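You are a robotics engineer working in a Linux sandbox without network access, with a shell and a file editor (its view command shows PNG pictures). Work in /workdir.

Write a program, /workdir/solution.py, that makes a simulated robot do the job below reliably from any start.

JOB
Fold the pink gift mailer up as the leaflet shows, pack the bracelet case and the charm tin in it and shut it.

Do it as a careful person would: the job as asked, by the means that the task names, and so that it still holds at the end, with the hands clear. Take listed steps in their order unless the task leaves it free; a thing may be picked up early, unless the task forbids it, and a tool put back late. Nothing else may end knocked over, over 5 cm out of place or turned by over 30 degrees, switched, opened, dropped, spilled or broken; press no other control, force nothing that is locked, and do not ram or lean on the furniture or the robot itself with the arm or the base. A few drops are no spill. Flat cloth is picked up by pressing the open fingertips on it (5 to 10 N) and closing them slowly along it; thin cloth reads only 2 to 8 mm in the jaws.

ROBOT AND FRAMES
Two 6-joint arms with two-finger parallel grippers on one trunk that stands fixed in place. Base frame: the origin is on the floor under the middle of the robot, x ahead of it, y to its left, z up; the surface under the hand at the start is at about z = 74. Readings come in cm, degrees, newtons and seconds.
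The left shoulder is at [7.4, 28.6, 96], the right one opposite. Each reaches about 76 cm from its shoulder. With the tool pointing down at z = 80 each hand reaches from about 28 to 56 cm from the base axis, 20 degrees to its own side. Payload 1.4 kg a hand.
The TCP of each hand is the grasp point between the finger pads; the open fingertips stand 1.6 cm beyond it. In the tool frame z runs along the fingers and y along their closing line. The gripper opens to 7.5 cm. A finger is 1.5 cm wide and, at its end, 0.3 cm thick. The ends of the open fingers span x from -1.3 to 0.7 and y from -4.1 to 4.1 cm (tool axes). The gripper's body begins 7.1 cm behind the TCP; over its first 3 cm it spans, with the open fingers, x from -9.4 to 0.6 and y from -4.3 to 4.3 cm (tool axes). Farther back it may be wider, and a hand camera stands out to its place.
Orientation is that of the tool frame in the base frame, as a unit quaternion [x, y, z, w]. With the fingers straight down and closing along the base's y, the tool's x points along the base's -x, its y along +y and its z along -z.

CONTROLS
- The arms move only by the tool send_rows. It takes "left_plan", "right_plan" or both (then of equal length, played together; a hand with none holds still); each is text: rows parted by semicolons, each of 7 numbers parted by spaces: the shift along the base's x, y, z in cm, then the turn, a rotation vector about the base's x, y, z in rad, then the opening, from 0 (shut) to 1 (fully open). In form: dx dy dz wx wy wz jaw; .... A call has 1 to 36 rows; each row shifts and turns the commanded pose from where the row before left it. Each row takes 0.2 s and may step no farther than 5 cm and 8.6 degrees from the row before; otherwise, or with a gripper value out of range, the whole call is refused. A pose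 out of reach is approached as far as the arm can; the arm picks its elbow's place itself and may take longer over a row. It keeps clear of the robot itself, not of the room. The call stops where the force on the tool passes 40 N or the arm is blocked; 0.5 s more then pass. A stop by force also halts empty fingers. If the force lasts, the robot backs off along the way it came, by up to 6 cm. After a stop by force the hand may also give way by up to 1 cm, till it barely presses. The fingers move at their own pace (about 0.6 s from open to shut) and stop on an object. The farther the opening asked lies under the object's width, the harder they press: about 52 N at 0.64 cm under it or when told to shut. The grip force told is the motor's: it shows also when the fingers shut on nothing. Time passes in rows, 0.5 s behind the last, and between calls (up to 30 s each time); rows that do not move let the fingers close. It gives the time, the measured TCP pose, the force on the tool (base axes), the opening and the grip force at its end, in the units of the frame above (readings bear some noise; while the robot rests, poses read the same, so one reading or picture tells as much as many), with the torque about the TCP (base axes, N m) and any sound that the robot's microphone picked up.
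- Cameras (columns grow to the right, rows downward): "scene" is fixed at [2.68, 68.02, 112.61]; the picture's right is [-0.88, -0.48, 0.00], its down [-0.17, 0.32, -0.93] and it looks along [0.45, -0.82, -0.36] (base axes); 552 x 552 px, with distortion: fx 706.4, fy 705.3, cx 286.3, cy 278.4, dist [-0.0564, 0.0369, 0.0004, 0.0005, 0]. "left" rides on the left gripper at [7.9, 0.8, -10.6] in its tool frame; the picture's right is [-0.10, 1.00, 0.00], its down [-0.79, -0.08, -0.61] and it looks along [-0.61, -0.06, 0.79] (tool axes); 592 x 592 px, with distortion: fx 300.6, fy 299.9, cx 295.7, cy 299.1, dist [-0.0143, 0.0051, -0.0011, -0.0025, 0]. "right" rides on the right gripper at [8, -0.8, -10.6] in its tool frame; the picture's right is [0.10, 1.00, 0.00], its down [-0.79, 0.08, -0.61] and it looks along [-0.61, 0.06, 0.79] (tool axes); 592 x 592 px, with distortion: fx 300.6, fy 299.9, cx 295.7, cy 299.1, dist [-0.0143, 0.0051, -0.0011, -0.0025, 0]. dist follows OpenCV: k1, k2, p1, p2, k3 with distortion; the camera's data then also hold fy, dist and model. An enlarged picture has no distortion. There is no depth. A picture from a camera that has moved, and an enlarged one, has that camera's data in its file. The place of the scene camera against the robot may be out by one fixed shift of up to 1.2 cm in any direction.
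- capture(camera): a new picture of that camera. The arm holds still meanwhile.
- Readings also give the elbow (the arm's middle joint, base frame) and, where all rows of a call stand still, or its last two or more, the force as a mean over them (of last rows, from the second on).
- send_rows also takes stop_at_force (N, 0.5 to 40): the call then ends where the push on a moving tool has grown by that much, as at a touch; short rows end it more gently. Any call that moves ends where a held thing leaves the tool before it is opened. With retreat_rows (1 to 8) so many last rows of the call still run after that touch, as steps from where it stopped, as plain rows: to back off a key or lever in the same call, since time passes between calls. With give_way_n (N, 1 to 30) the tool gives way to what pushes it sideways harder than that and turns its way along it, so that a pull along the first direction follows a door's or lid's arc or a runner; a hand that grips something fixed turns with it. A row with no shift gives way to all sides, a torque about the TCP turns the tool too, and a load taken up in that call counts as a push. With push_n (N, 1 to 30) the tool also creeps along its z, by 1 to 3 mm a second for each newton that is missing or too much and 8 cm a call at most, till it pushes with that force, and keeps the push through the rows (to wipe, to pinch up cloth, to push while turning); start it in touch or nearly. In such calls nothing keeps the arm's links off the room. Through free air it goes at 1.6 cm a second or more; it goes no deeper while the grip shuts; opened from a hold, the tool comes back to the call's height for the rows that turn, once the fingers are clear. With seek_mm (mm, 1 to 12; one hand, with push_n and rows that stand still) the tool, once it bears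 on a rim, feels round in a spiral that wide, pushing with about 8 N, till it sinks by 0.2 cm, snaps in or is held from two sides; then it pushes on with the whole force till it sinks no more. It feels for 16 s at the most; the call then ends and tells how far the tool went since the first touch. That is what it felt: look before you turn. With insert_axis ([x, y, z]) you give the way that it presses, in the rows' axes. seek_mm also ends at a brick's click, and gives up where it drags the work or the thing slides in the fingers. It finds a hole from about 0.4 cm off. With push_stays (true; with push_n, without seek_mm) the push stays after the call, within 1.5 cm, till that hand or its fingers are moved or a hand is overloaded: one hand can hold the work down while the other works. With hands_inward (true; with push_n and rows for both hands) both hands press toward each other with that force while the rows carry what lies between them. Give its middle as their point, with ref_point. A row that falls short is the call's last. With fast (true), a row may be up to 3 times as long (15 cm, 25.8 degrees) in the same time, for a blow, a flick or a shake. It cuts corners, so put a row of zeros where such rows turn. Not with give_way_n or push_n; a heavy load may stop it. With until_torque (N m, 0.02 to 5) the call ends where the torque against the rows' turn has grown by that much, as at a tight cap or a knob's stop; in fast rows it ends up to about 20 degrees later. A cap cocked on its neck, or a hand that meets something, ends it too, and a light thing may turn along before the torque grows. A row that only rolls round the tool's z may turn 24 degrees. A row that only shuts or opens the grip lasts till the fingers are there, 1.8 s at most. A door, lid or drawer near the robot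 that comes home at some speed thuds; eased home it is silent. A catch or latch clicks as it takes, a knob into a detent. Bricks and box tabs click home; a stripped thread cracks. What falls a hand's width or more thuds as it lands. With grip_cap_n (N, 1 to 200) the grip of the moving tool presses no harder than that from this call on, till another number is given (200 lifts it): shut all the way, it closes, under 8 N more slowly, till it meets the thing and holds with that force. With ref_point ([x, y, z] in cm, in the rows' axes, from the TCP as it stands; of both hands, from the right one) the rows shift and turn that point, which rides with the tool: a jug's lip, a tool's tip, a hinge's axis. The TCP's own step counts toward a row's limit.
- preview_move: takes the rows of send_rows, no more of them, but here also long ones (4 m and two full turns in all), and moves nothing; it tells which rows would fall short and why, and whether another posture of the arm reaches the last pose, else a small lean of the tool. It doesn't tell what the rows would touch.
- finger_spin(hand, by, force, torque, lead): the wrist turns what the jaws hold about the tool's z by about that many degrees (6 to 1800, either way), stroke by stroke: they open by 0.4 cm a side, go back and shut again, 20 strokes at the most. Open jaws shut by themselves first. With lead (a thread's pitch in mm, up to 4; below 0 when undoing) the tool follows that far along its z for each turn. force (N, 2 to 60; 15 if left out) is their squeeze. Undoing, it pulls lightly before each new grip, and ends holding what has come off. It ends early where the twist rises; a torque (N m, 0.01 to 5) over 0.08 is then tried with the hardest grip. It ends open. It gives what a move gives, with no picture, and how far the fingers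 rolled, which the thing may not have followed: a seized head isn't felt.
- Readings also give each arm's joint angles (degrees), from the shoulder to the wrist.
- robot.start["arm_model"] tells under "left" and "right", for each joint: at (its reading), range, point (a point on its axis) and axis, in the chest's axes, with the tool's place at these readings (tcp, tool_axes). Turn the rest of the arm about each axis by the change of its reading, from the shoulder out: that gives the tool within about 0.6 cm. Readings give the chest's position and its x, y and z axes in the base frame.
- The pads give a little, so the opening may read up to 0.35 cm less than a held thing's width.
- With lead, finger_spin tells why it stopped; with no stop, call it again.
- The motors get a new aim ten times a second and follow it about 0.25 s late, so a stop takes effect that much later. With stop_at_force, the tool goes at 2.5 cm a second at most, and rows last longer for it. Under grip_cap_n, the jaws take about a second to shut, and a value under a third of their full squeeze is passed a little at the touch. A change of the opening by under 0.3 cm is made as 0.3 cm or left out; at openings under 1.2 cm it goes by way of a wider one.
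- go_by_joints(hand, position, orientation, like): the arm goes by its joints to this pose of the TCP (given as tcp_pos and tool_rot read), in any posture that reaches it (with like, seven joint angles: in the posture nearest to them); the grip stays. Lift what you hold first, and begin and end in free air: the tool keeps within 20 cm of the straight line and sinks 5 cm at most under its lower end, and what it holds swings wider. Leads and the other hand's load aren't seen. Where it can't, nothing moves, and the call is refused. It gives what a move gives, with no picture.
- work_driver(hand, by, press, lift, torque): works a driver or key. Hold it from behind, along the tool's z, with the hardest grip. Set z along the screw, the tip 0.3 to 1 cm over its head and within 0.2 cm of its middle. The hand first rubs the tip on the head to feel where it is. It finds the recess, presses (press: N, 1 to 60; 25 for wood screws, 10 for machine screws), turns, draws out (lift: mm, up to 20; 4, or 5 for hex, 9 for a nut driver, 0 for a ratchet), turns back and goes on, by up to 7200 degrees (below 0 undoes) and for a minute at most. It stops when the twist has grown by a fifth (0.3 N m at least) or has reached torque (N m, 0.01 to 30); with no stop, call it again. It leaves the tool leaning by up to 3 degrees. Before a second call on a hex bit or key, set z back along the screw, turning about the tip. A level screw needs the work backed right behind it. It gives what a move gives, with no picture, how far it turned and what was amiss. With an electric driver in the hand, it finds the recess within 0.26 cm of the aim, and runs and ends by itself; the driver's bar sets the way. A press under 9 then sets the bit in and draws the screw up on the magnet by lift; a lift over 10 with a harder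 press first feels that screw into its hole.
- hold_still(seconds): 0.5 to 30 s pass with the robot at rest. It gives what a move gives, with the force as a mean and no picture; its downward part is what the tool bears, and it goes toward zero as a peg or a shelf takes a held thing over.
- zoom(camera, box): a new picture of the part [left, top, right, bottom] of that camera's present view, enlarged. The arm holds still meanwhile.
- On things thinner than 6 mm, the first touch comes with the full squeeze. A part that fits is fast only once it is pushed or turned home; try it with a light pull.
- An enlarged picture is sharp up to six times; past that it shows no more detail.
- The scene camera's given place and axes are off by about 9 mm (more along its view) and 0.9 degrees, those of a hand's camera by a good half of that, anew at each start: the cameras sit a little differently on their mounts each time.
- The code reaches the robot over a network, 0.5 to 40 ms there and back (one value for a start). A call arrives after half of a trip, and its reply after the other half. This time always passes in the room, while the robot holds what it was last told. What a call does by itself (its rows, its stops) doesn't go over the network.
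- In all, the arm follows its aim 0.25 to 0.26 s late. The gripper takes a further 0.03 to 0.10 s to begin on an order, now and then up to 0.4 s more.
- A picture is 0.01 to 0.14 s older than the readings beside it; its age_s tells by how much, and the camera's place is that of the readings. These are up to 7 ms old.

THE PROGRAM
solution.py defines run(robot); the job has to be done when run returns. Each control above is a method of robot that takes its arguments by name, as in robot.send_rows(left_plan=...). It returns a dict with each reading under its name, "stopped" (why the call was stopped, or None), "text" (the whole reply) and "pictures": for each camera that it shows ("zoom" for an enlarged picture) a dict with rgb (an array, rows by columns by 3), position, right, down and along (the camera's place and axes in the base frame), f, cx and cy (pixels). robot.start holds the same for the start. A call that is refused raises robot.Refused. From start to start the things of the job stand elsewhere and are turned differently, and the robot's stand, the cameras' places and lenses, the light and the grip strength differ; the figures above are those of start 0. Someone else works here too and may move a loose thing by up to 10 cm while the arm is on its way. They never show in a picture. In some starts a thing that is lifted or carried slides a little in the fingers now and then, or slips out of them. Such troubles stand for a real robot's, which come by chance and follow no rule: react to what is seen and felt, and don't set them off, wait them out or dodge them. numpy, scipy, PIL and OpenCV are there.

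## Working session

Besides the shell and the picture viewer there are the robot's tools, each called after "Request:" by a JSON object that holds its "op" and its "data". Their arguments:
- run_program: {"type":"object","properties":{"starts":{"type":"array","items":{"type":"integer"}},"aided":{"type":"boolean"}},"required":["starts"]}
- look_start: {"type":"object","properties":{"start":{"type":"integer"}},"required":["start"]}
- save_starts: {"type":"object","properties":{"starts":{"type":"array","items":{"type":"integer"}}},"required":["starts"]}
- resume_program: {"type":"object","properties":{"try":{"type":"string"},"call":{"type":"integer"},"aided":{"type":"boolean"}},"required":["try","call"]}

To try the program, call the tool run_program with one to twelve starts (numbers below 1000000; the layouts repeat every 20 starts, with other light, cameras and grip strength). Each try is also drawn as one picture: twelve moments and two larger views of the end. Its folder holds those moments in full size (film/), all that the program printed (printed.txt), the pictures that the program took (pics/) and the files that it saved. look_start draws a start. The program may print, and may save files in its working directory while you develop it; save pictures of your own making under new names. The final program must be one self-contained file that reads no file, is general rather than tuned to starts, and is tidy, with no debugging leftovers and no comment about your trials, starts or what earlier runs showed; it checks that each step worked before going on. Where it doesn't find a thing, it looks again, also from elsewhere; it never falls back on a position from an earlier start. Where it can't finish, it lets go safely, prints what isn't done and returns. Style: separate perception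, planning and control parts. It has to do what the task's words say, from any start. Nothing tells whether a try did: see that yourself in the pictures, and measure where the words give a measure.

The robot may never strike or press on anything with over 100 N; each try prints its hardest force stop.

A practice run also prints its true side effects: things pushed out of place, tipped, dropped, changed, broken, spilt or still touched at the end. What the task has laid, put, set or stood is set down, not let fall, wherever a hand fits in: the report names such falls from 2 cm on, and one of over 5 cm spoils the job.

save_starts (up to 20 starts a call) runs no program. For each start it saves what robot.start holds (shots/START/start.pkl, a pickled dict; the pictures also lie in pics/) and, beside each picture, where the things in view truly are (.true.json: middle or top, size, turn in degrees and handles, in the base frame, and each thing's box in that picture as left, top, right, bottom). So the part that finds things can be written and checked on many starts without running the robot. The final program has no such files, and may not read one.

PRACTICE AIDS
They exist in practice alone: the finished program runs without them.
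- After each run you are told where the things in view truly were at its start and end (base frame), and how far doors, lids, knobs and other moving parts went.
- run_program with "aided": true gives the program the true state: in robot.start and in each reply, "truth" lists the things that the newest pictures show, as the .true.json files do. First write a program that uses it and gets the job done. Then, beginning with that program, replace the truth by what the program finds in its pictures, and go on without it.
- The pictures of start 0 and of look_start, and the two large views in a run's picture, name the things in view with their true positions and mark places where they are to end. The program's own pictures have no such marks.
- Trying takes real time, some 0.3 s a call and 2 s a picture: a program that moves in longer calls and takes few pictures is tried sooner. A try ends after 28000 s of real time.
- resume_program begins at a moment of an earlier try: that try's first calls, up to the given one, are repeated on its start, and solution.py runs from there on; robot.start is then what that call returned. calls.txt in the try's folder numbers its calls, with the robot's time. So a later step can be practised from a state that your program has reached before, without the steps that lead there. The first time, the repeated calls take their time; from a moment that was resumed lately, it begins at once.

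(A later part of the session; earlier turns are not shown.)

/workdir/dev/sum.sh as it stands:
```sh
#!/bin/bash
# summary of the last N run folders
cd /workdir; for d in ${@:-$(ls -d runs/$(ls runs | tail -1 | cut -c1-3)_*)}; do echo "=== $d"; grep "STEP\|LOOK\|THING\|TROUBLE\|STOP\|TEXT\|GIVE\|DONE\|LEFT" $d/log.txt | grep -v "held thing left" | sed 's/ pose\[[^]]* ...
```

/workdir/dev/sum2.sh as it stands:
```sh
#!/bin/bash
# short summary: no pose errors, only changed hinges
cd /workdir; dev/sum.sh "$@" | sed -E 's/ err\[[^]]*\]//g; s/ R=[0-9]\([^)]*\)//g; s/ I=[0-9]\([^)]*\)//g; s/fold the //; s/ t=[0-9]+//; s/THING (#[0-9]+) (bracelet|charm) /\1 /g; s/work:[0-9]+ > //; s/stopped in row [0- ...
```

Request:
{"op": "run_program", "data": {"starts": [43,7,19,17], "aided": true}}

```text
start 43: the program ran to its end; ended at 2000 s after 1220 calls; force stops 0; side effects: none; picture: runs/064_start43/film.png
truly, at the start (base frame, cm): pink gift mailer middle [31.2, 3.2, 74.1], turned -170.0 degrees; bracelet case middle [27.3, -44.3, 74.9], turned -169.0 degrees; pink gift mailer inside top [31.2, 3.0, 74.3], turned -170.0 degrees; charm tin middle [39.5, 42.3, 74.8], turned -172.0 degrees; pink gift mailer lid flap middle [36.5, -26.4, 74.1], turned to 0.0 degrees (shut 90.0, open 0.0); pink gift mailer right lid wing middle [24.6, -19.2, 74.1], turned to 0.0 degrees (shut 90.0, open 0.0); folding leaflet middle [60.1, 34.0, 87.3], turned 90.0 degrees; pink gift mailer lid middle [34.8, -17.0, 74.1], turned to 0.0 degrees (shut 90.0, open 0.0); pink gift mailer inner wall middle [28.2, 19.8, 74.1], turned to -0.0 degrees (shut 90.0, open 0.0); pink gift mailer wall top middle [28.8, 16.7, 74.1], turned to -0.0 degrees (shut 90.0, open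 0.0); pink gift mailer left lid wing middle [45.1, -15.5, 74.1], turned to 0.0 degrees (shut 90.0, open 0.0); pink gift mailer right back ear middle [21.7, -9.0, 74.1], turned to 0.0 degrees (shut 90.0, open 0.0); pink gift mailer left front ear middle [40.7, 15.3, 74.1], turned to -0.0 degrees (shut 90.0, open 0.0)
truly, at the end (base frame, cm): pink gift mailer middle [38.3, 6.6, 74.1], turned -178.0 degrees; pink gift mailer inside top [38.4, 6.4, 74.3], turned -178.0 degrees; pink gift mailer wall top middle [38.0, 13.9, 79.9], turned to 84.4 degrees (shut 90.0, open 0.0); pink gift mailer front wall middle [38.0, 14.2, 77.0], turned to 89.5 degrees (shut 90.0, open 0.0); pink gift mailer lid flap middle [38.1, 13.1, 78.4], turned to 90.4 degrees (shut 90.0, open 0.0); pink gift mailer inner wall middle [38.1, 13.5, 77.1], turned to 94.9 degrees (shut 90.0, open 0.0); folding leaflet middle [60.1, 34.0, 87.3], turned 90.0 degrees; pink gift mailer right lid wing middle [30.3, 6.0, 78.2], turned to 94.3 degrees (shut 90.0, open 0.0); pink gift mailer right side middle [29.7, 6.2, 77.0], turned to 89.0 degrees (shut 90.0, open 0.0); pink gift mailer lid middle [38.4, 5.8, 80.3], turned to 88.8 degrees (shut 90.0, open 0.0); pink gift mailer left lid wing middle [46.5, 6.6, 78.1], turned to 91.2 degrees (shut 90.0, open 0.0); pink gift mailer left side middle [47.0, 6.9, 77.0], turned to 89.0 degrees (shut 90.0, open 0.0); pink gift mailer right back ear middle [32.9, -1.0, 77.0], turned to 89.4 degrees (shut 90.0, open 0.0); pink gift mailer back wall middle [38.7, -1.2, 77.0], turned to 87.6 degrees (shut 90.0, open 0.0); pink gift mailer left back ear middle [44.4, -0.5, 77.0], turned to 89.5 degrees (shut 90.0, open 0.0); mailer leaflet middle [63.2, -12.4, 87.3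], turned -106.0 degrees
truly, parts that move: pink gift mailer lid flap turns from 90 (shut) to 0 (open) degrees: 0 at the start, 0 to 116.3 on the way, 90.4 at the end; pink gift mailer right lid wing turns from 90 (shut) to 0 (open) degrees: 0 at the start, 0 to 158.9 on the way, 94.3 at the end; pink gift mailer lid turns from 90 (shut) to 0 (open) degrees: 0 at the start, -1.1 to 88.8 on the way, 88.8 at the end; pink gift mailer inner wall turns from 90 (shut) to 0 (open) degrees: -0 at the start, -0.4 to 122.4 on the way, 94.9 at the end; pink gift mailer wall top turns from 90 (shut) to 0 (open) degrees: -0 at the start, -0 to 91.1 on the way, 84.4 at the end; pink gift mailer left lid wing turns from 90 (shut) to 0 (open) degrees: 0 at the start, 0 to 160.9 on the way, 91.2 at the end; pink gift mailer right back ear turns from 90 (shut) to 0 (open) degrees: 0 at the start, -12.6 to 168.3 on the way, 89.4 at the end; pink gift mailer left front ear turns from 90 (shut) to 0 (open) degrees: -0 at the start, -4.2 to 150.1 on the way, 89.6 at the end

start 7: the program ran to its end; ended at 1838 s after 1060 calls; force stops 0; side effects: party fold leaflet was pushed out of place; picture: runs/064_start7/film.png
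truly, at the start (base frame, cm): pink gift mailer middle [35.2, -0.4, 74.1], turned 179.0 degrees; bracelet case middle [34.2, -41.2, 74.9], turned -102.0 degrees; pink gift mailer inside top [35.2, -0.6, 74.3], turned 179.0 degrees; charm tin middle [48.4, 16.8, 74.8], turned 94.0 degrees; pink gift mailer lid middle [34.8, -20.9, 74.1], turned to 0.0 degrees (shut 90.0, open 0.0); pink gift mailer lid flap middle [34.6, -30.5, 74.1], turned to 0.0 degrees (shut 90.0, open 0.0); pink gift mailer right lid wing middle [24.4, -21.1, 74.1], turned to 0.0 degrees (shut 90.0, open 0.0); pink gift mailer back wall middle [35.0, -10.9, 74.1], turned to -0.0 degrees (shut 90.0, open 0.0); pink gift mailer left lid wing middle [45.2, -21.5, 74.1], turned to 0.0 degrees (shut 90.0, open 0.0); pink gift mailer right back ear middle [23.5, -10.4, 74.1], turned to 0.0 degrees (shut 90.0, open 0.0); pink gift mailer left back ear middle [46.5, -10.9, 74.1], turned to 0.0 degrees (shut 90.0, open 0.0); pink gift mailer right side middle [23.7, -0.2, 74.1], turned to -0.0 degrees (shut 90.0, open 0.0); pink gift mailer left side middle [46.7, -0.7, 74.1], turned to -0.0 degrees (shut 90.0, open 0.0); pink gift mailer inner wall middle [35.6, 16.4, 74.1], turned to -0.0 degrees (shut 90.0, open 0.0); pink gift mailer wall top middle [35.5, 13.3, 74.1], turned to -0.0 degrees (shut 90.0, open 0.0); mailer leaflet middle [67.3, -10.3, 87.3], turned -90.0 degrees
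truly, at the end (base frame, cm): pink gift mailer middle [40.0, 7.3, 74.1], turned 180.0 degrees; pink gift mailer inside top [40.0, 7.2, 74.3], turned 180.0 degrees; charm tin middle [36.0, 7.7, 75.1], turned 73.0 degrees; pink gift mailer wall top middle [40.0, 14.7, 79.9], turned to 86.4 degrees (shut 90.0, open 0.0); pink gift mailer right front ear middle [34.3, 14.7, 77.0], turned to 89.6 degrees (shut 90.0, open 0.0); pink gift mailer front wall middle [40.0, 15.0, 77.0], turned to 89.5 degrees (shut 90.0, open 0.0); pink gift mailer inner wall middle [40.0, 14.3, 77.1], turned to 92.8 degrees (shut 90.0, open 0.0); pink gift mailer lid flap middle [40.0, 13.9, 77.7], turned to 88.5 degrees (shut 90.0, open 0.0); pink gift mailer left front ear middle [45.8, 14.6, 77.0], turned to 89.6 degrees (shut 90.0, open 0.0); pink gift mailer right lid wing middle [32.0, 7.1, 77.8], turned to 94.5 degrees (shut 90.0, open 0.0); pink gift mailer right side middle [31.3, 7.4, 77.0], turned to 89.2 degrees (shut 90.0, open 0.0); pink gift mailer lid middle [40.0, 6.6, 80.0], turned to 91.1 degrees (shut 90.0, open 0.0); pink gift mailer left lid wing middle [48.1, 6.9, 77.8], turned to 91.8 degrees (shut 90.0, open 0.0); pink gift mailer left side middle [48.7, 7.3, 77.0], turned to 89.2 degrees (shut 90.0, open 0.0); pink gift mailer right back ear middle [34.2, 0.0, 77.0], turned to 89.5 degrees (shut 90.0, open 0.0); pink gift mailer back wall middle [39.9, -0.4, 77.0], turned to 87.7 degrees (shut 90.0, open 0.0)
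truly, parts that move: pink gift mailer lid turns from 90 (shut) to 0 (open) degrees: 0 at the start, -0.8 to 91.1 on the way, 91.1 at the end; pink gift mailer lid flap turns from 90 (shut) to 0 (open) degrees: 0 at the start, 0 to 113 on the way, 88.5 at the end; pink gift mailer right lid wing turns from 90 (shut) to 0 (open) degrees: 0 at the start, 0 to 159.1 on the way, 94.5 at the end; pink gift mailer back wall turns from 90 (shut) to 0 (open) degrees: -0 at the start, -2.2 to 90.5 on the way, 87.7 at the end; pink gift mailer left lid wing turns from 90 (shut) to 0 (open) degrees: 0 at the start, 0 to 161 on the way, 91.8 at the end; pink gift mailer right back ear turns from 90 (shut) to 0 (open) degrees: 0 at the start, 0 to 167.5 on the way, 89.5 at the end; pink gift mailer left back ear turns from 90 (shut) to 0 (open) degrees: 0 at the start, -3 to 170.2 on the way, 89.7 at the end; pink gift mailer right side turns from 90 (shut) to 0 (open) degrees: -0 at the start, -0 to 121.6 on the way, 89.2 at the end
Could not fold the near side: a move was cut short: stopped in row 5 (left hand): the arm was blocked (hand on something outside); the commanded pose is now the measured one.
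Could not fold the near side: a move was cut short: stopped in row 2 (left hand): the arm was blocked (forearm on something outside); the commanded pose is now the measured one.
Could not fold the near side: a move was cut short: stopped in row 2 (left hand): the arm was blocked (forearm on something outside); the commanded pose is now the measured one.

start 19: the program ran to its end; ended at 1285 s after 717 calls; force stops 0; side effects: none; picture: runs/064_start19/film.png
truly, at the start (base frame, cm): pink gift mailer middle [47.6, 19.2, 74.1], turned -166.0 degrees; bracelet case middle [48.6, -23.4, 74.9], turned -150.0 degrees; pink gift mailer inside top [47.6, 19.1, 74.3], turned -166.0 degrees; charm tin middle [52.7, 47.3, 74.8], turned 142.0 degrees; pink gift mailer right front ear middle [33.9, 26.4, 74.1], turned to -0.0 degrees (shut 90.0, open 0.0); pink gift mailer right side middle [36.4, 16.4, 74.1], turned to -0.0 degrees (shut 90.0, open 0.0); pink gift mailer front wall middle [45.0, 29.4, 74.1], turned to -0.0 degrees (shut 90.0, open 0.0); pink gift mailer wall top middle [44.3, 32.5, 74.1], turned to -0.0 degrees (shut 90.0, open 0.0); pink gift mailer inner wall middle [43.5, 35.6, 74.1], turned to -0.0 degrees (shut 90.0, open 0.0); pink gift mailer right back ear middle [38.9, 6.5, 74.1], turned to 0.0 degrees (shut 90.0, open 0.0); pink gift mailer back wall middle [50.1, 9.0, 74.1], turned to -0.0 degrees (shut 90.0, open 0.0); pink gift mailer left front ear middle [56.3, 31.9, 74.1], turned to -0.0 degrees (shut 90.0, open 0.0); pink gift mailer left side middle [58.8, 22.0, 74.1], turned to -0.0 degrees (shut 90.0, open 0.0); pink gift mailer right lid wing middle [42.5, -3.5, 74.1], turned to 0.0 degrees (shut 90.0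, open 0.0); pink gift mailer left back ear middle [61.2, 12.0, 74.1], turned to 0.0 degrees (shut 90.0, open 0.0); pink gift mailer lid middle [52.5, -0.7, 74.1], turned to 0.0 degrees (shut 90.0, open 0.0)
truly, at the end (base frame, cm): pink gift mailer middle [39.7, 7.4, 74.1], turned -179.0 degrees; pink gift mailer inside top [39.7, 7.3, 74.3], turned -179.0 degrees; pink gift mailer wall top middle [39.6, 14.8, 79.9], turned to 85.4 degrees (shut 90.0, open 0.0); pink gift mailer front wall middle [39.6, 15.1, 77.0], turned to 89.5 degrees (shut 90.0, open 0.0); pink gift mailer lid flap middle [39.6, 14.0, 77.8], turned to 90.6 degrees (shut 90.0, open 0.0); pink gift mailer inner wall middle [39.6, 14.4, 77.1], turned to 93.9 degrees (shut 90.0, open 0.0); pink gift mailer right lid wing middle [31.6, 7.1, 77.9], turned to 92.9 degrees (shut 90.0, open 0.0); pink gift mailer right side middle [31.0, 7.3, 77.0], turned to 89.1 degrees (shut 90.0, open 0.0); pink gift mailer lid middle [39.7, 6.9, 80.0], turned to 89.3 degrees (shut 90.0, open 0.0); pink gift mailer left lid wing middle [47.7, 7.4, 77.9], turned to 95.2 degrees (shut 90.0, open 0.0); pink gift mailer left side middle [48.4, 7.6, 77.0], turned to 89.1 degrees (shut 90.0, open 0.0); pink gift mailer right back ear middle [34.1, 0.0, 77.0], turned to 90.0 degrees (shut 90.0, open 0.0); pink gift mailer back wall middle [39.8, -0.3, 77.0], turned to 89.3 degrees (shut 90.0, open 0.0); pink gift mailer left back ear middle [45.6, 0.2, 77.0], turned to 89.6 degrees (shut 90.0, open 0.0)
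truly, parts that move: pink gift mailer right front ear turns from 90 (shut) to 0 (open) degrees: -0 at the start, -4.2 to 160.5 on the way, 89.6 at the end; pink gift mailer right side turns from 90 (shut) to 0 (open) degrees: -0 at the start, -0 to 136.8 on the way, 89.1 at the end; pink gift mailer front wall turns from 90 (shut) to 0 (open) degrees: -0 at the start, -0.2 to 90.6 on the way, 89.5 at the end; pink gift mailer wall top turns from 90 (shut) to 0 (open) degrees: -0 at the start, -0 to 90 on the way, 85.4 at the end; pink gift mailer inner wall turns from 90 (shut) to 0 (open) degrees: -0 at the start, -0.3 to 124.5 on the way, 93.9 at the end; pink gift mailer right back ear turns from 90 (shut) to 0 (open) degrees: 0 at the start, -4.2 to 168 on the way, 90 at the end; pink gift mailer back wall turns from 90 (shut) to 0 (open) degrees: -0 at the start, -1.4 to 90.5 on the way, 89.3 at the end; pink gift mailer left front ear turns from 90 (shut) to 0 (open) degrees: -0 at the start, -1.8 to 152.8 on the way, 89.6 at the end

start 17: the program ran to its end; ended at 1528 s after 873 calls; force stops 0; side effects: none; picture: runs/064_start17/film.png
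truly, at the start (base frame, cm): pink gift mailer middle [33.8, 0.1, 74.1], turned 151.0 degrees; bracelet case middle [38.8, -32.7, 74.9], turned -11.0 degrees; pink gift mailer inside top [33.7, 0.0, 74.3], turned 151.0 degrees; charm tin middle [46.5, 37.7, 74.8], turned -3.0 degrees; pink gift mailer right front ear middle [28.8, 14.7, 74.1], turned to -0.0 degrees (shut 90.0, open 0.0); pink gift mailer inner wall middle [42.1, 14.8, 74.1], turned to -0.0 degrees (shut 90.0, open 0.0); pink gift mailer wall top middle [40.5, 12.1, 74.1], turned to -0.0 degrees (shut 90.0, open 0.0); pink gift mailer front wall middle [39.0, 9.3, 74.1], turned to -0.0 degrees (shut 90.0, open 0.0); pink gift mailer back wall middle [28.6, -9.1, 74.1], turned to -0.0 degrees (shut 90.0, open 0.0); pink gift mailer right side middle [23.8, 5.8, 74.1], turned to -0.0 degrees (shut 90.0, open 0.0); pink gift mailer right back ear middle [18.8, -3.2, 74.1], turned to 0.0 degrees (shut 90.0, open 0.0); pink gift mailer lid middle [23.7, -17.8, 74.1], turned to -0.0 degrees (shut 90.0, open 0.0); pink gift mailer right lid wing middle [14.5, -13.0, 74.1], turned to 0.0 degrees (shut 90.0, open 0.0); pink gift mailer left front ear middle [48.9, 3.4, 74.1], turned to -0.0 degrees (shut 90.0, open 0.0); pink gift mailer left back ear middle [38.8, -14.5, 74.1], turned to 0.0 degrees (shut 90.0, open 0.0); pink gift mailer left lid wing middle [32.6, -23.1, 74.1], turned to 0.0 degrees (shut 90.0, open 0.0)
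truly, at the end (base frame, cm): pink gift mailer middle [39.9, 7.6, 74.1], turned -179.0 degrees; pink gift mailer inside top [39.9, 7.4, 74.3], turned -179.0 degrees; pink gift mailer wall top middle [39.8, 14.9, 79.9], turned to 84.6 degrees (shut 90.0, open 0.0); pink gift mailer right front ear middle [34.0, 14.8, 77.0], turned to 89.6 degrees (shut 90.0, open 0.0); pink gift mailer front wall middle [39.8, 15.2, 77.0], turned to 89.5 degrees (shut 90.0, open 0.0); pink gift mailer inner wall middle [39.8, 14.5, 77.1], turned to 94.7 degrees (shut 90.0, open 0.0); pink gift mailer lid flap middle [39.8, 14.1, 77.4], turned to 88.5 degrees (shut 90.0, open 0.0); pink gift mailer left front ear middle [45.5, 15.0, 77.0], turned to 89.6 degrees (shut 90.0, open 0.0); pink gift mailer right lid wing middle [31.8, 7.2, 77.7], turned to 94.7 degrees (shut 90.0, open 0.0); pink gift mailer right side middle [31.2, 7.5, 77.0], turned to 89.2 degrees (shut 90.0, open 0.0); pink gift mailer lid middle [39.9, 6.9, 79.8], turned to 91.4 degrees (shut 90.0, open 0.0); pink gift mailer left lid wing middle [47.9, 7.4, 77.7], turned to 93.5 degrees (shut 90.0, open 0.0); folding leaflet middle [65.1, 29.0, 87.3], turned 90.0 degrees; pink gift mailer left side middle [48.6, 7.7, 77.0], turned to 89.2 degrees (shut 90.0, open 0.0); pink gift mailer right back ear middle [34.2, 0.1, 77.0], turned to 89.6 degrees (shut 90.0, open 0.0); pink gift mailer back wall middle [40.0, -0.2, 77.0], turned to 88.7 degrees (shut 90.0, open 0.0)
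truly, parts that move: pink gift mailer right front ear turns from 90 (shut) to 0 (open) degrees: -0 at the start, -2.9 to 156.3 on the way, 89.6 at the end; pink gift mailer inner wall turns from 90 (shut) to 0 (open) degrees: -0 at the start, -0.9 to 122.3 on the way, 94.7 at the end; pink gift mailer wall top turns from 90 (shut) to 0 (open) degrees: -0 at the start, -0 to 90.5 on the way, 84.6 at the end; pink gift mailer front wall turns from 90 (shut) to 0 (open) degrees: -0 at the start, -0.2 to 90.5 on the way, 89.5 at the end; pink gift mailer back wall turns from 90 (shut) to 0 (open) degrees: -0 at the start, -1.4 to 90.5 on the way, 88.7 at the end; pink gift mailer right side turns from 90 (shut) to 0 (open) degrees: -0 at the start, -0 to 136 on the way, 89.2 at the end; pink gift mailer right back ear turns from 90 (shut) to 0 (open) degrees: 0 at the start, -2.9 to 167.5 on the way, 89.6 at the end; pink gift mailer lid turns from 90 (shut) to 0 (open) degrees: -0 at the start, -0.5 to 91.4 on the way, 91.4 at the end
```

```bash
cd /workdir; W=300 dev/sum2.sh | sed -E 's/ [RI]=[0-9]+\([^)]*\)//g'
```

```text
=== runs/064_start17

#0 find the blank [40. 0. 0.] |#22 case [38.3 -32.5] -1 |#22 tin [45.8 37.7] 3
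#22 lay out the blank [33. 0.3 -29. ] |#24 case [38.4 -32.4] -0 |#38 case [38. -38.3] -1 | |#109
#135 lift the inner wall [33.4 6. -2.6] |#157 I=-1(+3.6)
#157 lift the inner wall [33.4 5.9 -2.8] |#181
#181 far side [33.4 5.9 -2.9] |#205 fS=12 |#236 fS=82
#236 near side [31.2 5.2 0.9] | |#312 |#336 nS=12 |#368 nS=80
#368 near front ear [38.9 5.3 -3.3] |#387 nS=81 nFE=88
#387 near back ear [39.1 5.3 -3.6] |#407 nS=81 nFE=87(+2.4) nBE=96
#407 far front ear [39.8 5.3 -3.1] |#443 nFE=87(+4.8) nBE=96 |#464 fS=82 fFE=78
#464 far front ear [36.1 6.1 -0.2] |#485 fS=82 fFE=85
#485 far back ear [36.2 6.1 -0.7] |#506 fS=82 fFE=85 fBE=88
#506 roll the front wall [36.5 5.6 -0.4] | TEXT 539 heard: click, click |#556 fBE=88 nBE=95
#556 far back ear [36.6 6.1 -1.3] |#578 fBE=94
#578 far wing [36.8 6.2 -1.3] |#602 fW=13 |#632 fW=95
#632 near wing [36.9 6.5 -1.7] |#665 fBE=93 nBE=95(+3.7) |#689 nW=12(-2.6) |#717 nW=95
#717 flap [38.7 6.7 0.3] |#740 Fl=14(+2.3) |#769 Fl=66
#769 pack the bracelet case [38.7 7.5 0.5] |#771 case [38.5 -38.1] 2 |#774 case [38.5 -38.1] 0 | |#797 case [41.5 6.9] 1
#797 pack the charm tin [38.6 7.6 -0.1] |#800 tin [45.8 37.9] 3 |#803 tin [45.8 38.1] 3 | |#822 tin [34.6 7.6] 14
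#822 shut the lid [38.5 7.5 0.2] |#838 B=0(+12.9?) L=-0 Fl=66 |#872 SHUT True B=89 L=91 Fl=88 fW=94 nW=95 |DONE #872 t=1524 |LEFT None
=== runs/064_start19

#0 find the blank [40. 0. 0.] |#21 case [49. -23.3] 0 |#21 tin [53.6 47.1] 38
#21 lay out the blank [48.1 19.1 13.7] |#23 case [49.1 -23.2] -0 |#39 case [49.1 -32.3] -0 |#75
#99 lift the inner wall [42.4 13. 0.4] |#119
#119 far side [42.3 12.8 0.4] |#142 fS=9 |#176 fS=80
#176 near side [39.9 12.1 5.3] |#179 case [49.1 -32.1] 0 |#195 case [49.1 -37.9] -0 | |#255 nS=12(+2.8) |#285 nS=81
#285 near front ear [40.9 6.7 0.6] |#306 nS=81 nFE=88
#306 near back ear [41.3 6.6 -0.4] |#325 nS=81 nFE=88(+4.1) nBE=94
#325 far front ear [41.6 7. 0.5] |#345 fS=80 fFE=85
#345 far back ear [41.5 7.1 0.3] |#366 fS=81 fFE=85(+2.2) fBE=90
#366 roll the front wall [41.4 6.9 0.3] | TEXT 400 heard: click, click |#417 fBE=89 nBE=94
#417 far wing [41.3 7.3 -0. ] |#440 fW=12 |#468 fW=97
#468 near wing [40.7 7.6 -0.8] |#493 nW=13 |#524 nW=93
#524 flap [40.6 7.9 -0.9] |#547 Fl=14(+2.7) |#578 Fl=65
#578 pack the bracelet case [40.7 8.6 -1. ] |#613 fBE=89(+3.3) nBE=94(+4.4) |#616 case [49.1 -38. ] -0 |#619 case [49.1 -38.3] 0 | |#639 case [42.1 6.1] 1
#639 pack the charm tin [39.5 6.6 -0.4] |#642 tin [53.1 47.2] 38 |#645 tin [53.3 47.3] 38 | |#665 tin [35.2 6.4] 58
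#665 shut the lid [39.6 6.5 -0.3] |#681 B=0(+9.1?) L=-1 Fl=66 |#716 SHUT True B=89 L=89 Fl=91 fW=95 nW=93 |DONE #716 t=1281 |LEFT None
=== runs/064_start43

#0 find the blank [40. 0. 0.] |#21 case [27.9 -44.1] -1 |#21 tin [40.1 42.1] -8
#21 lay out the blank [31.5 3.3 10.3] |#52
#74 lift the inner wall [29. 5.3 2.3] |#95 I=10
#95 far side [29.2 5.3 2.6] |#118 fS=10 |#147 fS=81(+2.0)
#147 near side [27.7 4.5 4.5] | |#216 |#241 nS=12(+3.9) |#270 nS=83
#270 near front ear [39.9 11.7 1.4] | |#322 nS=84 nFE=85
#322 near back ear [38.5 9.4 -1.4] |#342 nS=84 nFE=85(+3.1) nBE=91
#342 far front ear [38.8 9.8 -0.2] |#377 nFE=85(+2.2) nBE=90 |#408 nFE=85(+2.3) nBE=90 |#429 fS=81 fFE=84
#429 far back ear [33.2 6.4 -1.2] |#449 fS=82 fFE=84(+2.3) fBE=93
#449 roll the front wall [33. 6.2 -0.6] |#482 fFE=83 fBE=93 nFE=85 nBE=90(+2.8) | TEXT 510 heard: click, click |#527 fBE=92 nBE=90
#527 far wing [35.5 6.4 -0.6] |#562 fBE=92 nBE=90(+3.0) |#586 fW=12 |#617 fW=95
#617 near wing [31. 6.3 -2.8] |#657 fBE=92 nBE=90 |#688 fBE=92 nBE=90(+2.5) |#721 fBE=92 nBE=90(+3.0) |#746 nW=6 |#780 nW=31
#780 near wing [37.4 6.8 9.3] |#816 fBE=92 nBE=90(+3.1) |#851 fBE=92 nBE=90(+3.2) |#886 fBE=92 nBE=90(+3.6) |#912 nW=95
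#912 flap [38.9 6.3 3.6] |#937 Fl=13 |#971 Fl=67
#971 near back ear [39. 6.7 3.5] |#992 nBE=94
#992 pack the bracelet case [38.8 7. 3.4] |#1029 fBE=91 nBE=94(+4.1) |#1063 fBE=91 nBE=94(+3.7) |#1096 fBE=91 nBE=94(+4.7) |#1099 case [28.1 -44.4] -0
#1114 pack the bracelet case [38.3 6. 1.3] |#1117 case [35.8 -44.3] 1 |#1120 case [35.8 -44.4] -0 | |#1144 case [41.4 6.4] 1
#1144 pack the charm tin [38.2 6.3 1.2] |#1147 tin [40.3 42.1] -8 |#1150 tin [40.3 42.2] -8 | |#1170 tin [34.3 5.6] 10
#1170 shut the lid [38.3 6. 1.2] |#1186 B=0(+10.8?) L=-1 Fl=67 |#1219 SHUT True B=88 L=89 Fl=90 fW=91 nW=94 |DONE #1219 t=1996 |LEFT None
=== runs/064_start7

#0 find the blank [40. 0. 0.] |#22 case [32.8 -41.5] -0 |#22 tin [47.3 16.3] 86
#22 lay out the blank [34. -1. -1.3] |#24 tin [47.4 16.1] 86 |#44 tin [51.4 25.3] -74 |#46 tin [51.6 25.3] -74 |#81
#107 lift the inner wall [33.3 4.6 -0.7] |#128 I=-0
#128 lift the inner wall [33.5 4.6 -0.5] |#149 I=10
#149 far side [33.5 4.7 -0.5] |#173 fS=12 |#202 fS=81
#202 near side [31.2 3.8 3.2] |#204 tin [51.6 25.4] -74 | STOP 205 (left hand): the arm was blocked (hand on something outside); the command [10.1, -1.1, 2.4] [0.4, -0.6, -0.7] |TROUBLE #205 stopped in row 5 (left hand): the arm was blocked (hand on something outside); the comma <lambda>:198 > fold_
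#205 find the mailer again [31.2 3.8 3.2] |#227 I=10 fS=81 |#231 I=10 fS=81 |#236
#236 near side [31.2 3.7 2.7] |#239 tin [51.7 25.4] -74 | STOP 241 (left hand): the arm was blocked (forearm on something outside); the comm [-5.3, -0.6, 4.7] [1.7, -0.2, -0.1] |TROUBLE #241 stopped in row 2 (left hand): the arm was blocked (forearm on something outside); the co <lambda>:198 > fold_
#241 find the mailer again [31.2 3.7 2.7] |#263 I=10 fS=81 |#267 I=10 fS=81 |#272
#272 near side [31.3 3.7 2.6] |#275 tin [51.7 25.4] -74 | STOP 277 (left hand): the arm was blocked (forearm on something outside); the comm [-6.9, -0.3, 13.6] [-0.1, 0.3, 0.5] |TROUBLE #277 stopped in row 2 (left hand): the arm was blocked (forearm on something outside); the co <lambda>:198 > fold_
#279 find the mailer again [31.3 3.7 2.6] |#300 I=10 fS=81 |#304 I=10 fS=81 |#309
#309 near side [31.2 3.7 2.8] |#312 tin [51.7 25.4] -74 |#322 tin [51.9 25.4] -74 |#324 tin [51.7 25.5] -74 |#326 tin [51.8 25.6] -74 |#342 tin [51.6 30.4] -74 | |#412 | |#467 nS=9 |#498 nS=71
#498 near front ear [41. 5.6 -4.9] | |#553 nS=71 nFE=93
#553 near back ear [40.4 5.9 -3.2] |#573 nS=72 nFE=93(+2.0) nBE=97
#573 far front ear [41.3 6.1 -2.6] |#594 fS=81 fFE=83
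#594 far back ear [41.8 6.3 -2.4] |#627 fFE=83 nFE=92 nBE=96 |#648 fS=81 fFE=83 fBE=92
#648 roll the front wall [39.3 5.9 -2. ] | TEXT 680 heard: click, click |#698 fBE=92 nBE=96
#698 far wing [39.4 6.4 -2.8] |#732 fBE=92 nBE=96(+2.8) |#754 fW=0
#754 far wing [37.5 5.9 -1.8] |#777 fW=12 |#809 fW=96
#809 near wing [37.7 5.9 -2.1] |#843 fBE=92 nBE=96(+2.7) |#868 nW=12 |#899 nW=95
#899 flap [38.6 6.5 -0.6] |#924 Fl=13 |#956 Fl=66
#956 pack the bracelet case [38.8 7.3 -1. ] |#958 case [32.9 -41.3] -1 |#961 case [33.1 -41.1] 0 |#980 |#982 case [39. 4.2] 1
#982 pack the bracelet case [38.7 7.5 -1.2] |#984 case [41.7 7. ] -0
#984 pack the charm tin [38.7 7.5 -1.2] |#987 tin [51.6 30.6] -74 |#990 tin [51.6 30.8] -74 |#1009 |#1011 tin [34.9 7.2] -72
#1011 shut the lid [38.9 7.1 -1. ] |#1027 B=-0(+11.8?) L=-0 Fl=66 |#1059 SHUT True B=88 L=91 Fl=88 fW=92 nW=94 |DONE #1059 t=1834 |LEFT None
```

```bash
cd /workdir; wc -l src/*.py; ls dev; ls runs | tail -8; cat solution.py
```

```text
    24 src/a_head.py
   190 src/b_geometry.py
   611 src/c_perception.py
   277 src/d_control.py
   539 src/e_planning.py
   244 src/f_packing.py
   237 src/g_job.py
  2122 total
__pycache__
allmock.sh
armerr.py
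bench.py
brief.sh
cam0.py
clear.py
feas.py
fitbody.py
fitclear.py
fitclear2.py
fitclear3.py
fittrunk.py
flat0.py
geo.py
harness.py
last.sh
layouts.py
lib0.py
liftstats.py
meas.py
mock.py
mont.py
ortho.py
probe_shut.py
reach.py
regress.py
relook.py
roomview.py
scan_near.py
src_ctx10
src_ctx5
src_ctx8
src_ctx9
stiff.py
sub.py
sum.sh
sum2.sh
thingbench.py
tips0.py
063_start11
063_start12
063_start23
063_start4
064_start17
064_start19
064_start43
064_start7
import sys,re; sys.path.insert(0,'/workdir/dev')
from harness import *
def run(robot):
    drive(begin(robot,override=False),tries=5,troubles=4)
```

```bash
cd /workdir; cat src/a_head.py src/b_geometry.py
```

```text
"""Fold a roll-end gift mailer with two arms, pack two things in it and shut it.

Parts: geometry (mailer and arm models), perception (one estimate of the arms'
errors and the mailer's state, fed by pictures), control (moves in true
coordinates) and planning (the folding steps).  Units: cm and degrees.
"""
import re
from collections import Counter
from contextlib import contextmanager, suppress
from functools import cached_property

import cv2
import numpy as np
from scipy.ndimage import grey_dilation, grey_opening, map_coordinates
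from scipy.spatial.transform import Rotation

HANDS = ("left", "right")
TABLE = 74.0
EX, EY, EZ = np.eye(3)


class Trouble(Exception):
    """A step cannot be carried out or did not work."""


# =============================================================================
# Geometry
# =============================================================================

def vec(*values):
    return np.array(values, float)


def unit(v):
    return v / (np.linalg.norm(v, axis=-1, keepdims=True) + 1e-12)


def turn(axis, degrees):
    """Rotation matrix about a unit axis."""
    return cv2.Rodrigues(np.asarray(axis, float) * np.radians(degrees))[0]


def turn_vector(rotation):
    """Rotation vector of a matrix, in radians."""
    return Rotation.from_matrix(rotation).as_rotvec()


def sin(degrees):
    return np.sin(np.radians(degrees))


def cos(degrees):
    return np.cos(np.radians(degrees))


def wrap(degrees, period=360.0):
    return (degrees + period / 2) % period - period / 2


def frame(rotation=None, position=(0, 0, 0)):
    out = np.eye(4)
    if rotation is not None:
        out[:3, :3] = rotation
    out[:3, 3] = position
    return out


def small_frame(shift, degrees, about=np.zeros(3)):
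    """A shift and a turn (rotation vector in degrees) about a point."""
    rotation = turn(degrees, 1.0)
    return frame(rotation, about + shift - rotation @ about)


def invert(pose):
    return frame(pose[:3, :3].T, -pose[:3, :3].T @ pose[:3, 3])


def carry(pose, points):
    return np.asarray(points, float) @ pose[:3, :3].T + pose[:3, 3]


def square_up(matrix):
    u, _, vt = np.linalg.svd(matrix)
    return u @ vt


# ---- The mailer --------------------------------------------------------------
# Mailer axes: origin in the middle of the floor panel's thickness, x toward the
# far side wall, y toward the front wall, z up.  Outlines are those of the flat blank.

CARD = 0.3
SIDE_X, END_Y, WALL, EAR_Y = 8.65, 7.65, 5.72, 7.33
ROLL_Y, INNER_Y, INNER_END = 13.35, 14.02, 19.49
LID_Y, FLAP_Y, FLAP_END, WING_X = -13.37, -27.67, -32.45, 8.2


def both_halves(half):
    return half + [(-x, y) for x, y in reversed(half)]


class Panel:
    def __init__(self, parent, pivot, axis, outline, holes=()):
        self.parent = parent
        self.pivot = vec(*pivot, 0)
        self.axis = np.asarray(axis, float)
        points = np.array(outline, np.float32)
        self.outline = points if cv2.contourArea(points, True) > 0 else points[::-1].copy()
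        self.holes = [np.array(h, np.float32) for h in holes]


def make_panels():
    slot = [(3.05, 6.73), (3.05, 7.16), (6.65, 7.16), (6.65, 6.73)]
    panels = {
        "floor": Panel(None, (0, 0), EX, both_halves([(SIDE_X, -END_Y), (SIDE_X, END_Y)]),
                       [slot, [(-x, y) for x, y in reversed(slot)]]),
        "front": Panel("floor", (0, END_Y), EX, both_halves([(8.75, END_Y), (8.75, ROLL_Y)])),
        "roll": Panel("front", (0, ROLL_Y), EX, both_halves([(8.45, ROLL_Y), (8.45, INNER_Y)])),
        "inner": Panel("roll", (0, INNER_Y), EX, both_halves(
            [(8.45, INNER_Y), (8.2, INNER_END), (6.55, INNER_END), (6.45, 19.79),
             (3.15, 19.79), (3.05, INNER_END)])),
        "back": Panel("floor", (0, -END_Y), -EX, both_halves([(SIDE_X, LID_Y), (SIDE_X, -END_Y)])),
        "lid": Panel("back", (0, LID_Y), -EX, both_halves([(WING_X, FLAP_Y), (WING_X, LID_Y)])),
        "flap": Panel("lid", (0, FLAP_Y), -EX, both_halves([(6.57, FLAP_END), (7.68, FLAP_Y)])),
    }
    ear = [(8.97, EAR_Y), (14.2, EAR_Y), (14.2, 11.3), (13.1, 13.25), (8.97, 13.25)]
    wing = [(WING_X, -26.93), (13.1, -24.97), (13.1, -19.25), (12.2, -17.45), (11.2, -15.95),
            (10.2, -14.8), (9.2, -14.12), (WING_X, -13.9)]
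    for name, s in (("far", 1), ("near", -1)):
        side = [(SIDE_X, -EAR_Y), (14.38, -EAR_Y), (14.38, EAR_Y), (SIDE_X, EAR_Y)]
        panels[name + " side"] = Panel("floor", (s * SIDE_X, 0), -s * EY, [(s * x, y) for x, y in side])
        for end, e in (("front", 1), ("back", -1)):
            panels[f"{name} {end} ear"] = Panel(name + " side", (0, e * EAR_Y), e * EX,
                                                [(s * x, e * y) for x, y in ear])
        panels[name + " wing"] = Panel("lid", (s * WING_X, 0), -s * EY, [(s * x, y) for x, y in wing])
    return panels


PANELS = make_panels()
HINGES = [name for name in PANELS if name != "floor"]
SIDES = {1: "far", -1: "near"}
TRAY = ("front", "roll", "inner", "far side", "near side", "far front ear", "near front ear")
EARS = [name for name in HINGES if name.endswith("ear")]
COVER = ("back", "lid", "flap", "far wing", "near wing")


def hinge_chain(name):
    """The hinges between the floor and a panel."""
    return [] if name == "floor" else hinge_chain(PANELS[name].parent) + [name]


def panel_frames(floor, angles):
    """For each panel, the pose that takes flat-blank points to their folded place."""
    frames = {"floor": floor}
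    for name in HINGES:
        panel = PANELS[name]
        frames[name] = frames[panel.parent] @ small_frame(0.0, panel.axis * angles[name], panel.pivot)
    return frames


# ---- The arms ----------------------------------------------------------------

JOINTS = [0, 1, 3, 4, 5, 6]
FINGERS_DOWN = np.diag([-1.0, 1.0, -1.0])
TIP = vec(0.15, 0, 1.6)
GRIPPER = np.array([(x, y, z) for x, z in ((-9.4, -7.1), (0.6, -7.1)) for y in (-4.3, 4.3)] + [(9, 0, -11.5)])
GIRTHS = vec(0.6, 0.6, 0.6, 0.6, 3.0, 0.4, 0.4, 5.0, 5.5, 5.0)      # about those points, the fingertips, forearm and wrist


class Arm:
    """Kinematics of one arm as its motors read it."""

    def __init__(self, model, chest):
        self.rest = np.array(model["at"], float)[JOINTS]
        self.limits = np.array(model["range"], float)[JOINTS]
        self.points = np.array(model["point"], float)[JOINTS] + chest
        self.axes = unit(np.array(model["axis"], float)[JOINTS])
        self.tool = frame(square_up(np.array(model["tool_axes"]).T), np.array(model["tcp"]) + chest)

    def chain(self, joints):
        """The tool's pose, and a point on and the direction of each joint's axis."""
        pose, points, axes = np.eye(4), [], []
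        for point, axis, change in zip(self.points, self.axes, joints - self.rest):
            points.append(carry(pose, point))
            axes.append(pose[:3, :3] @ axis)
            pose = pose @ small_frame(0.0, axis * change, point)
        return pose @ self.tool, np.array(points), np.array(axes)

    def solve(self, goal, seed, margin=1.5):
        """Joint angles for a tool pose, and by how much they miss it."""
        joints = np.array(seed, float)
        for _ in range(40):
            pose, points, axes = self.chain(joints)
            miss = np.r_[goal[:3, 3] - pose[:3, 3], 15 * turn_vector(goal[:3, :3] @ pose[:3, :3].T)]
            if np.linalg.norm(miss) < 0.01:
                break
            jacobian = np.vstack([np.cross(axes, pose[:3, 3] - points).T, 15 * axes.T])
            step = np.degrees(jacobian.T @ np.linalg.solve(jacobian @ jacobian.T + 0.5 * np.eye(6), miss))
            step *= min(1.0, 25 / np.abs(step).max())
            moved = np.clip(joints + step, self.limits[:, 0] + margin, self.limits[:, 1] - margin)
            if np.abs(moved - joints).max() < 0.002:
                break
            joints = moved
        return joints, np.linalg.norm(miss)

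    def gravity(self, joints):
        """Rough torque of the links' weight on each joint, N m."""
        pose, points, axes = self.chain(joints)
        centres = [(points[1] + points[2]) / 2, (points[2] + points[3]) / 2, points[4],
                   0.7 * points[5] + 0.3 * pose[:3, 3]]
        torque = np.zeros(6)
        for centre, mass, last in zip(centres, (1.5, 1.0, 0.7, 0.9), (2, 3, 4, 6)):
            torque[:last] += (np.cross(centre - points[:last], -0.0981 * mass * EZ) * axes[:last]).sum(1)
        return torque
```

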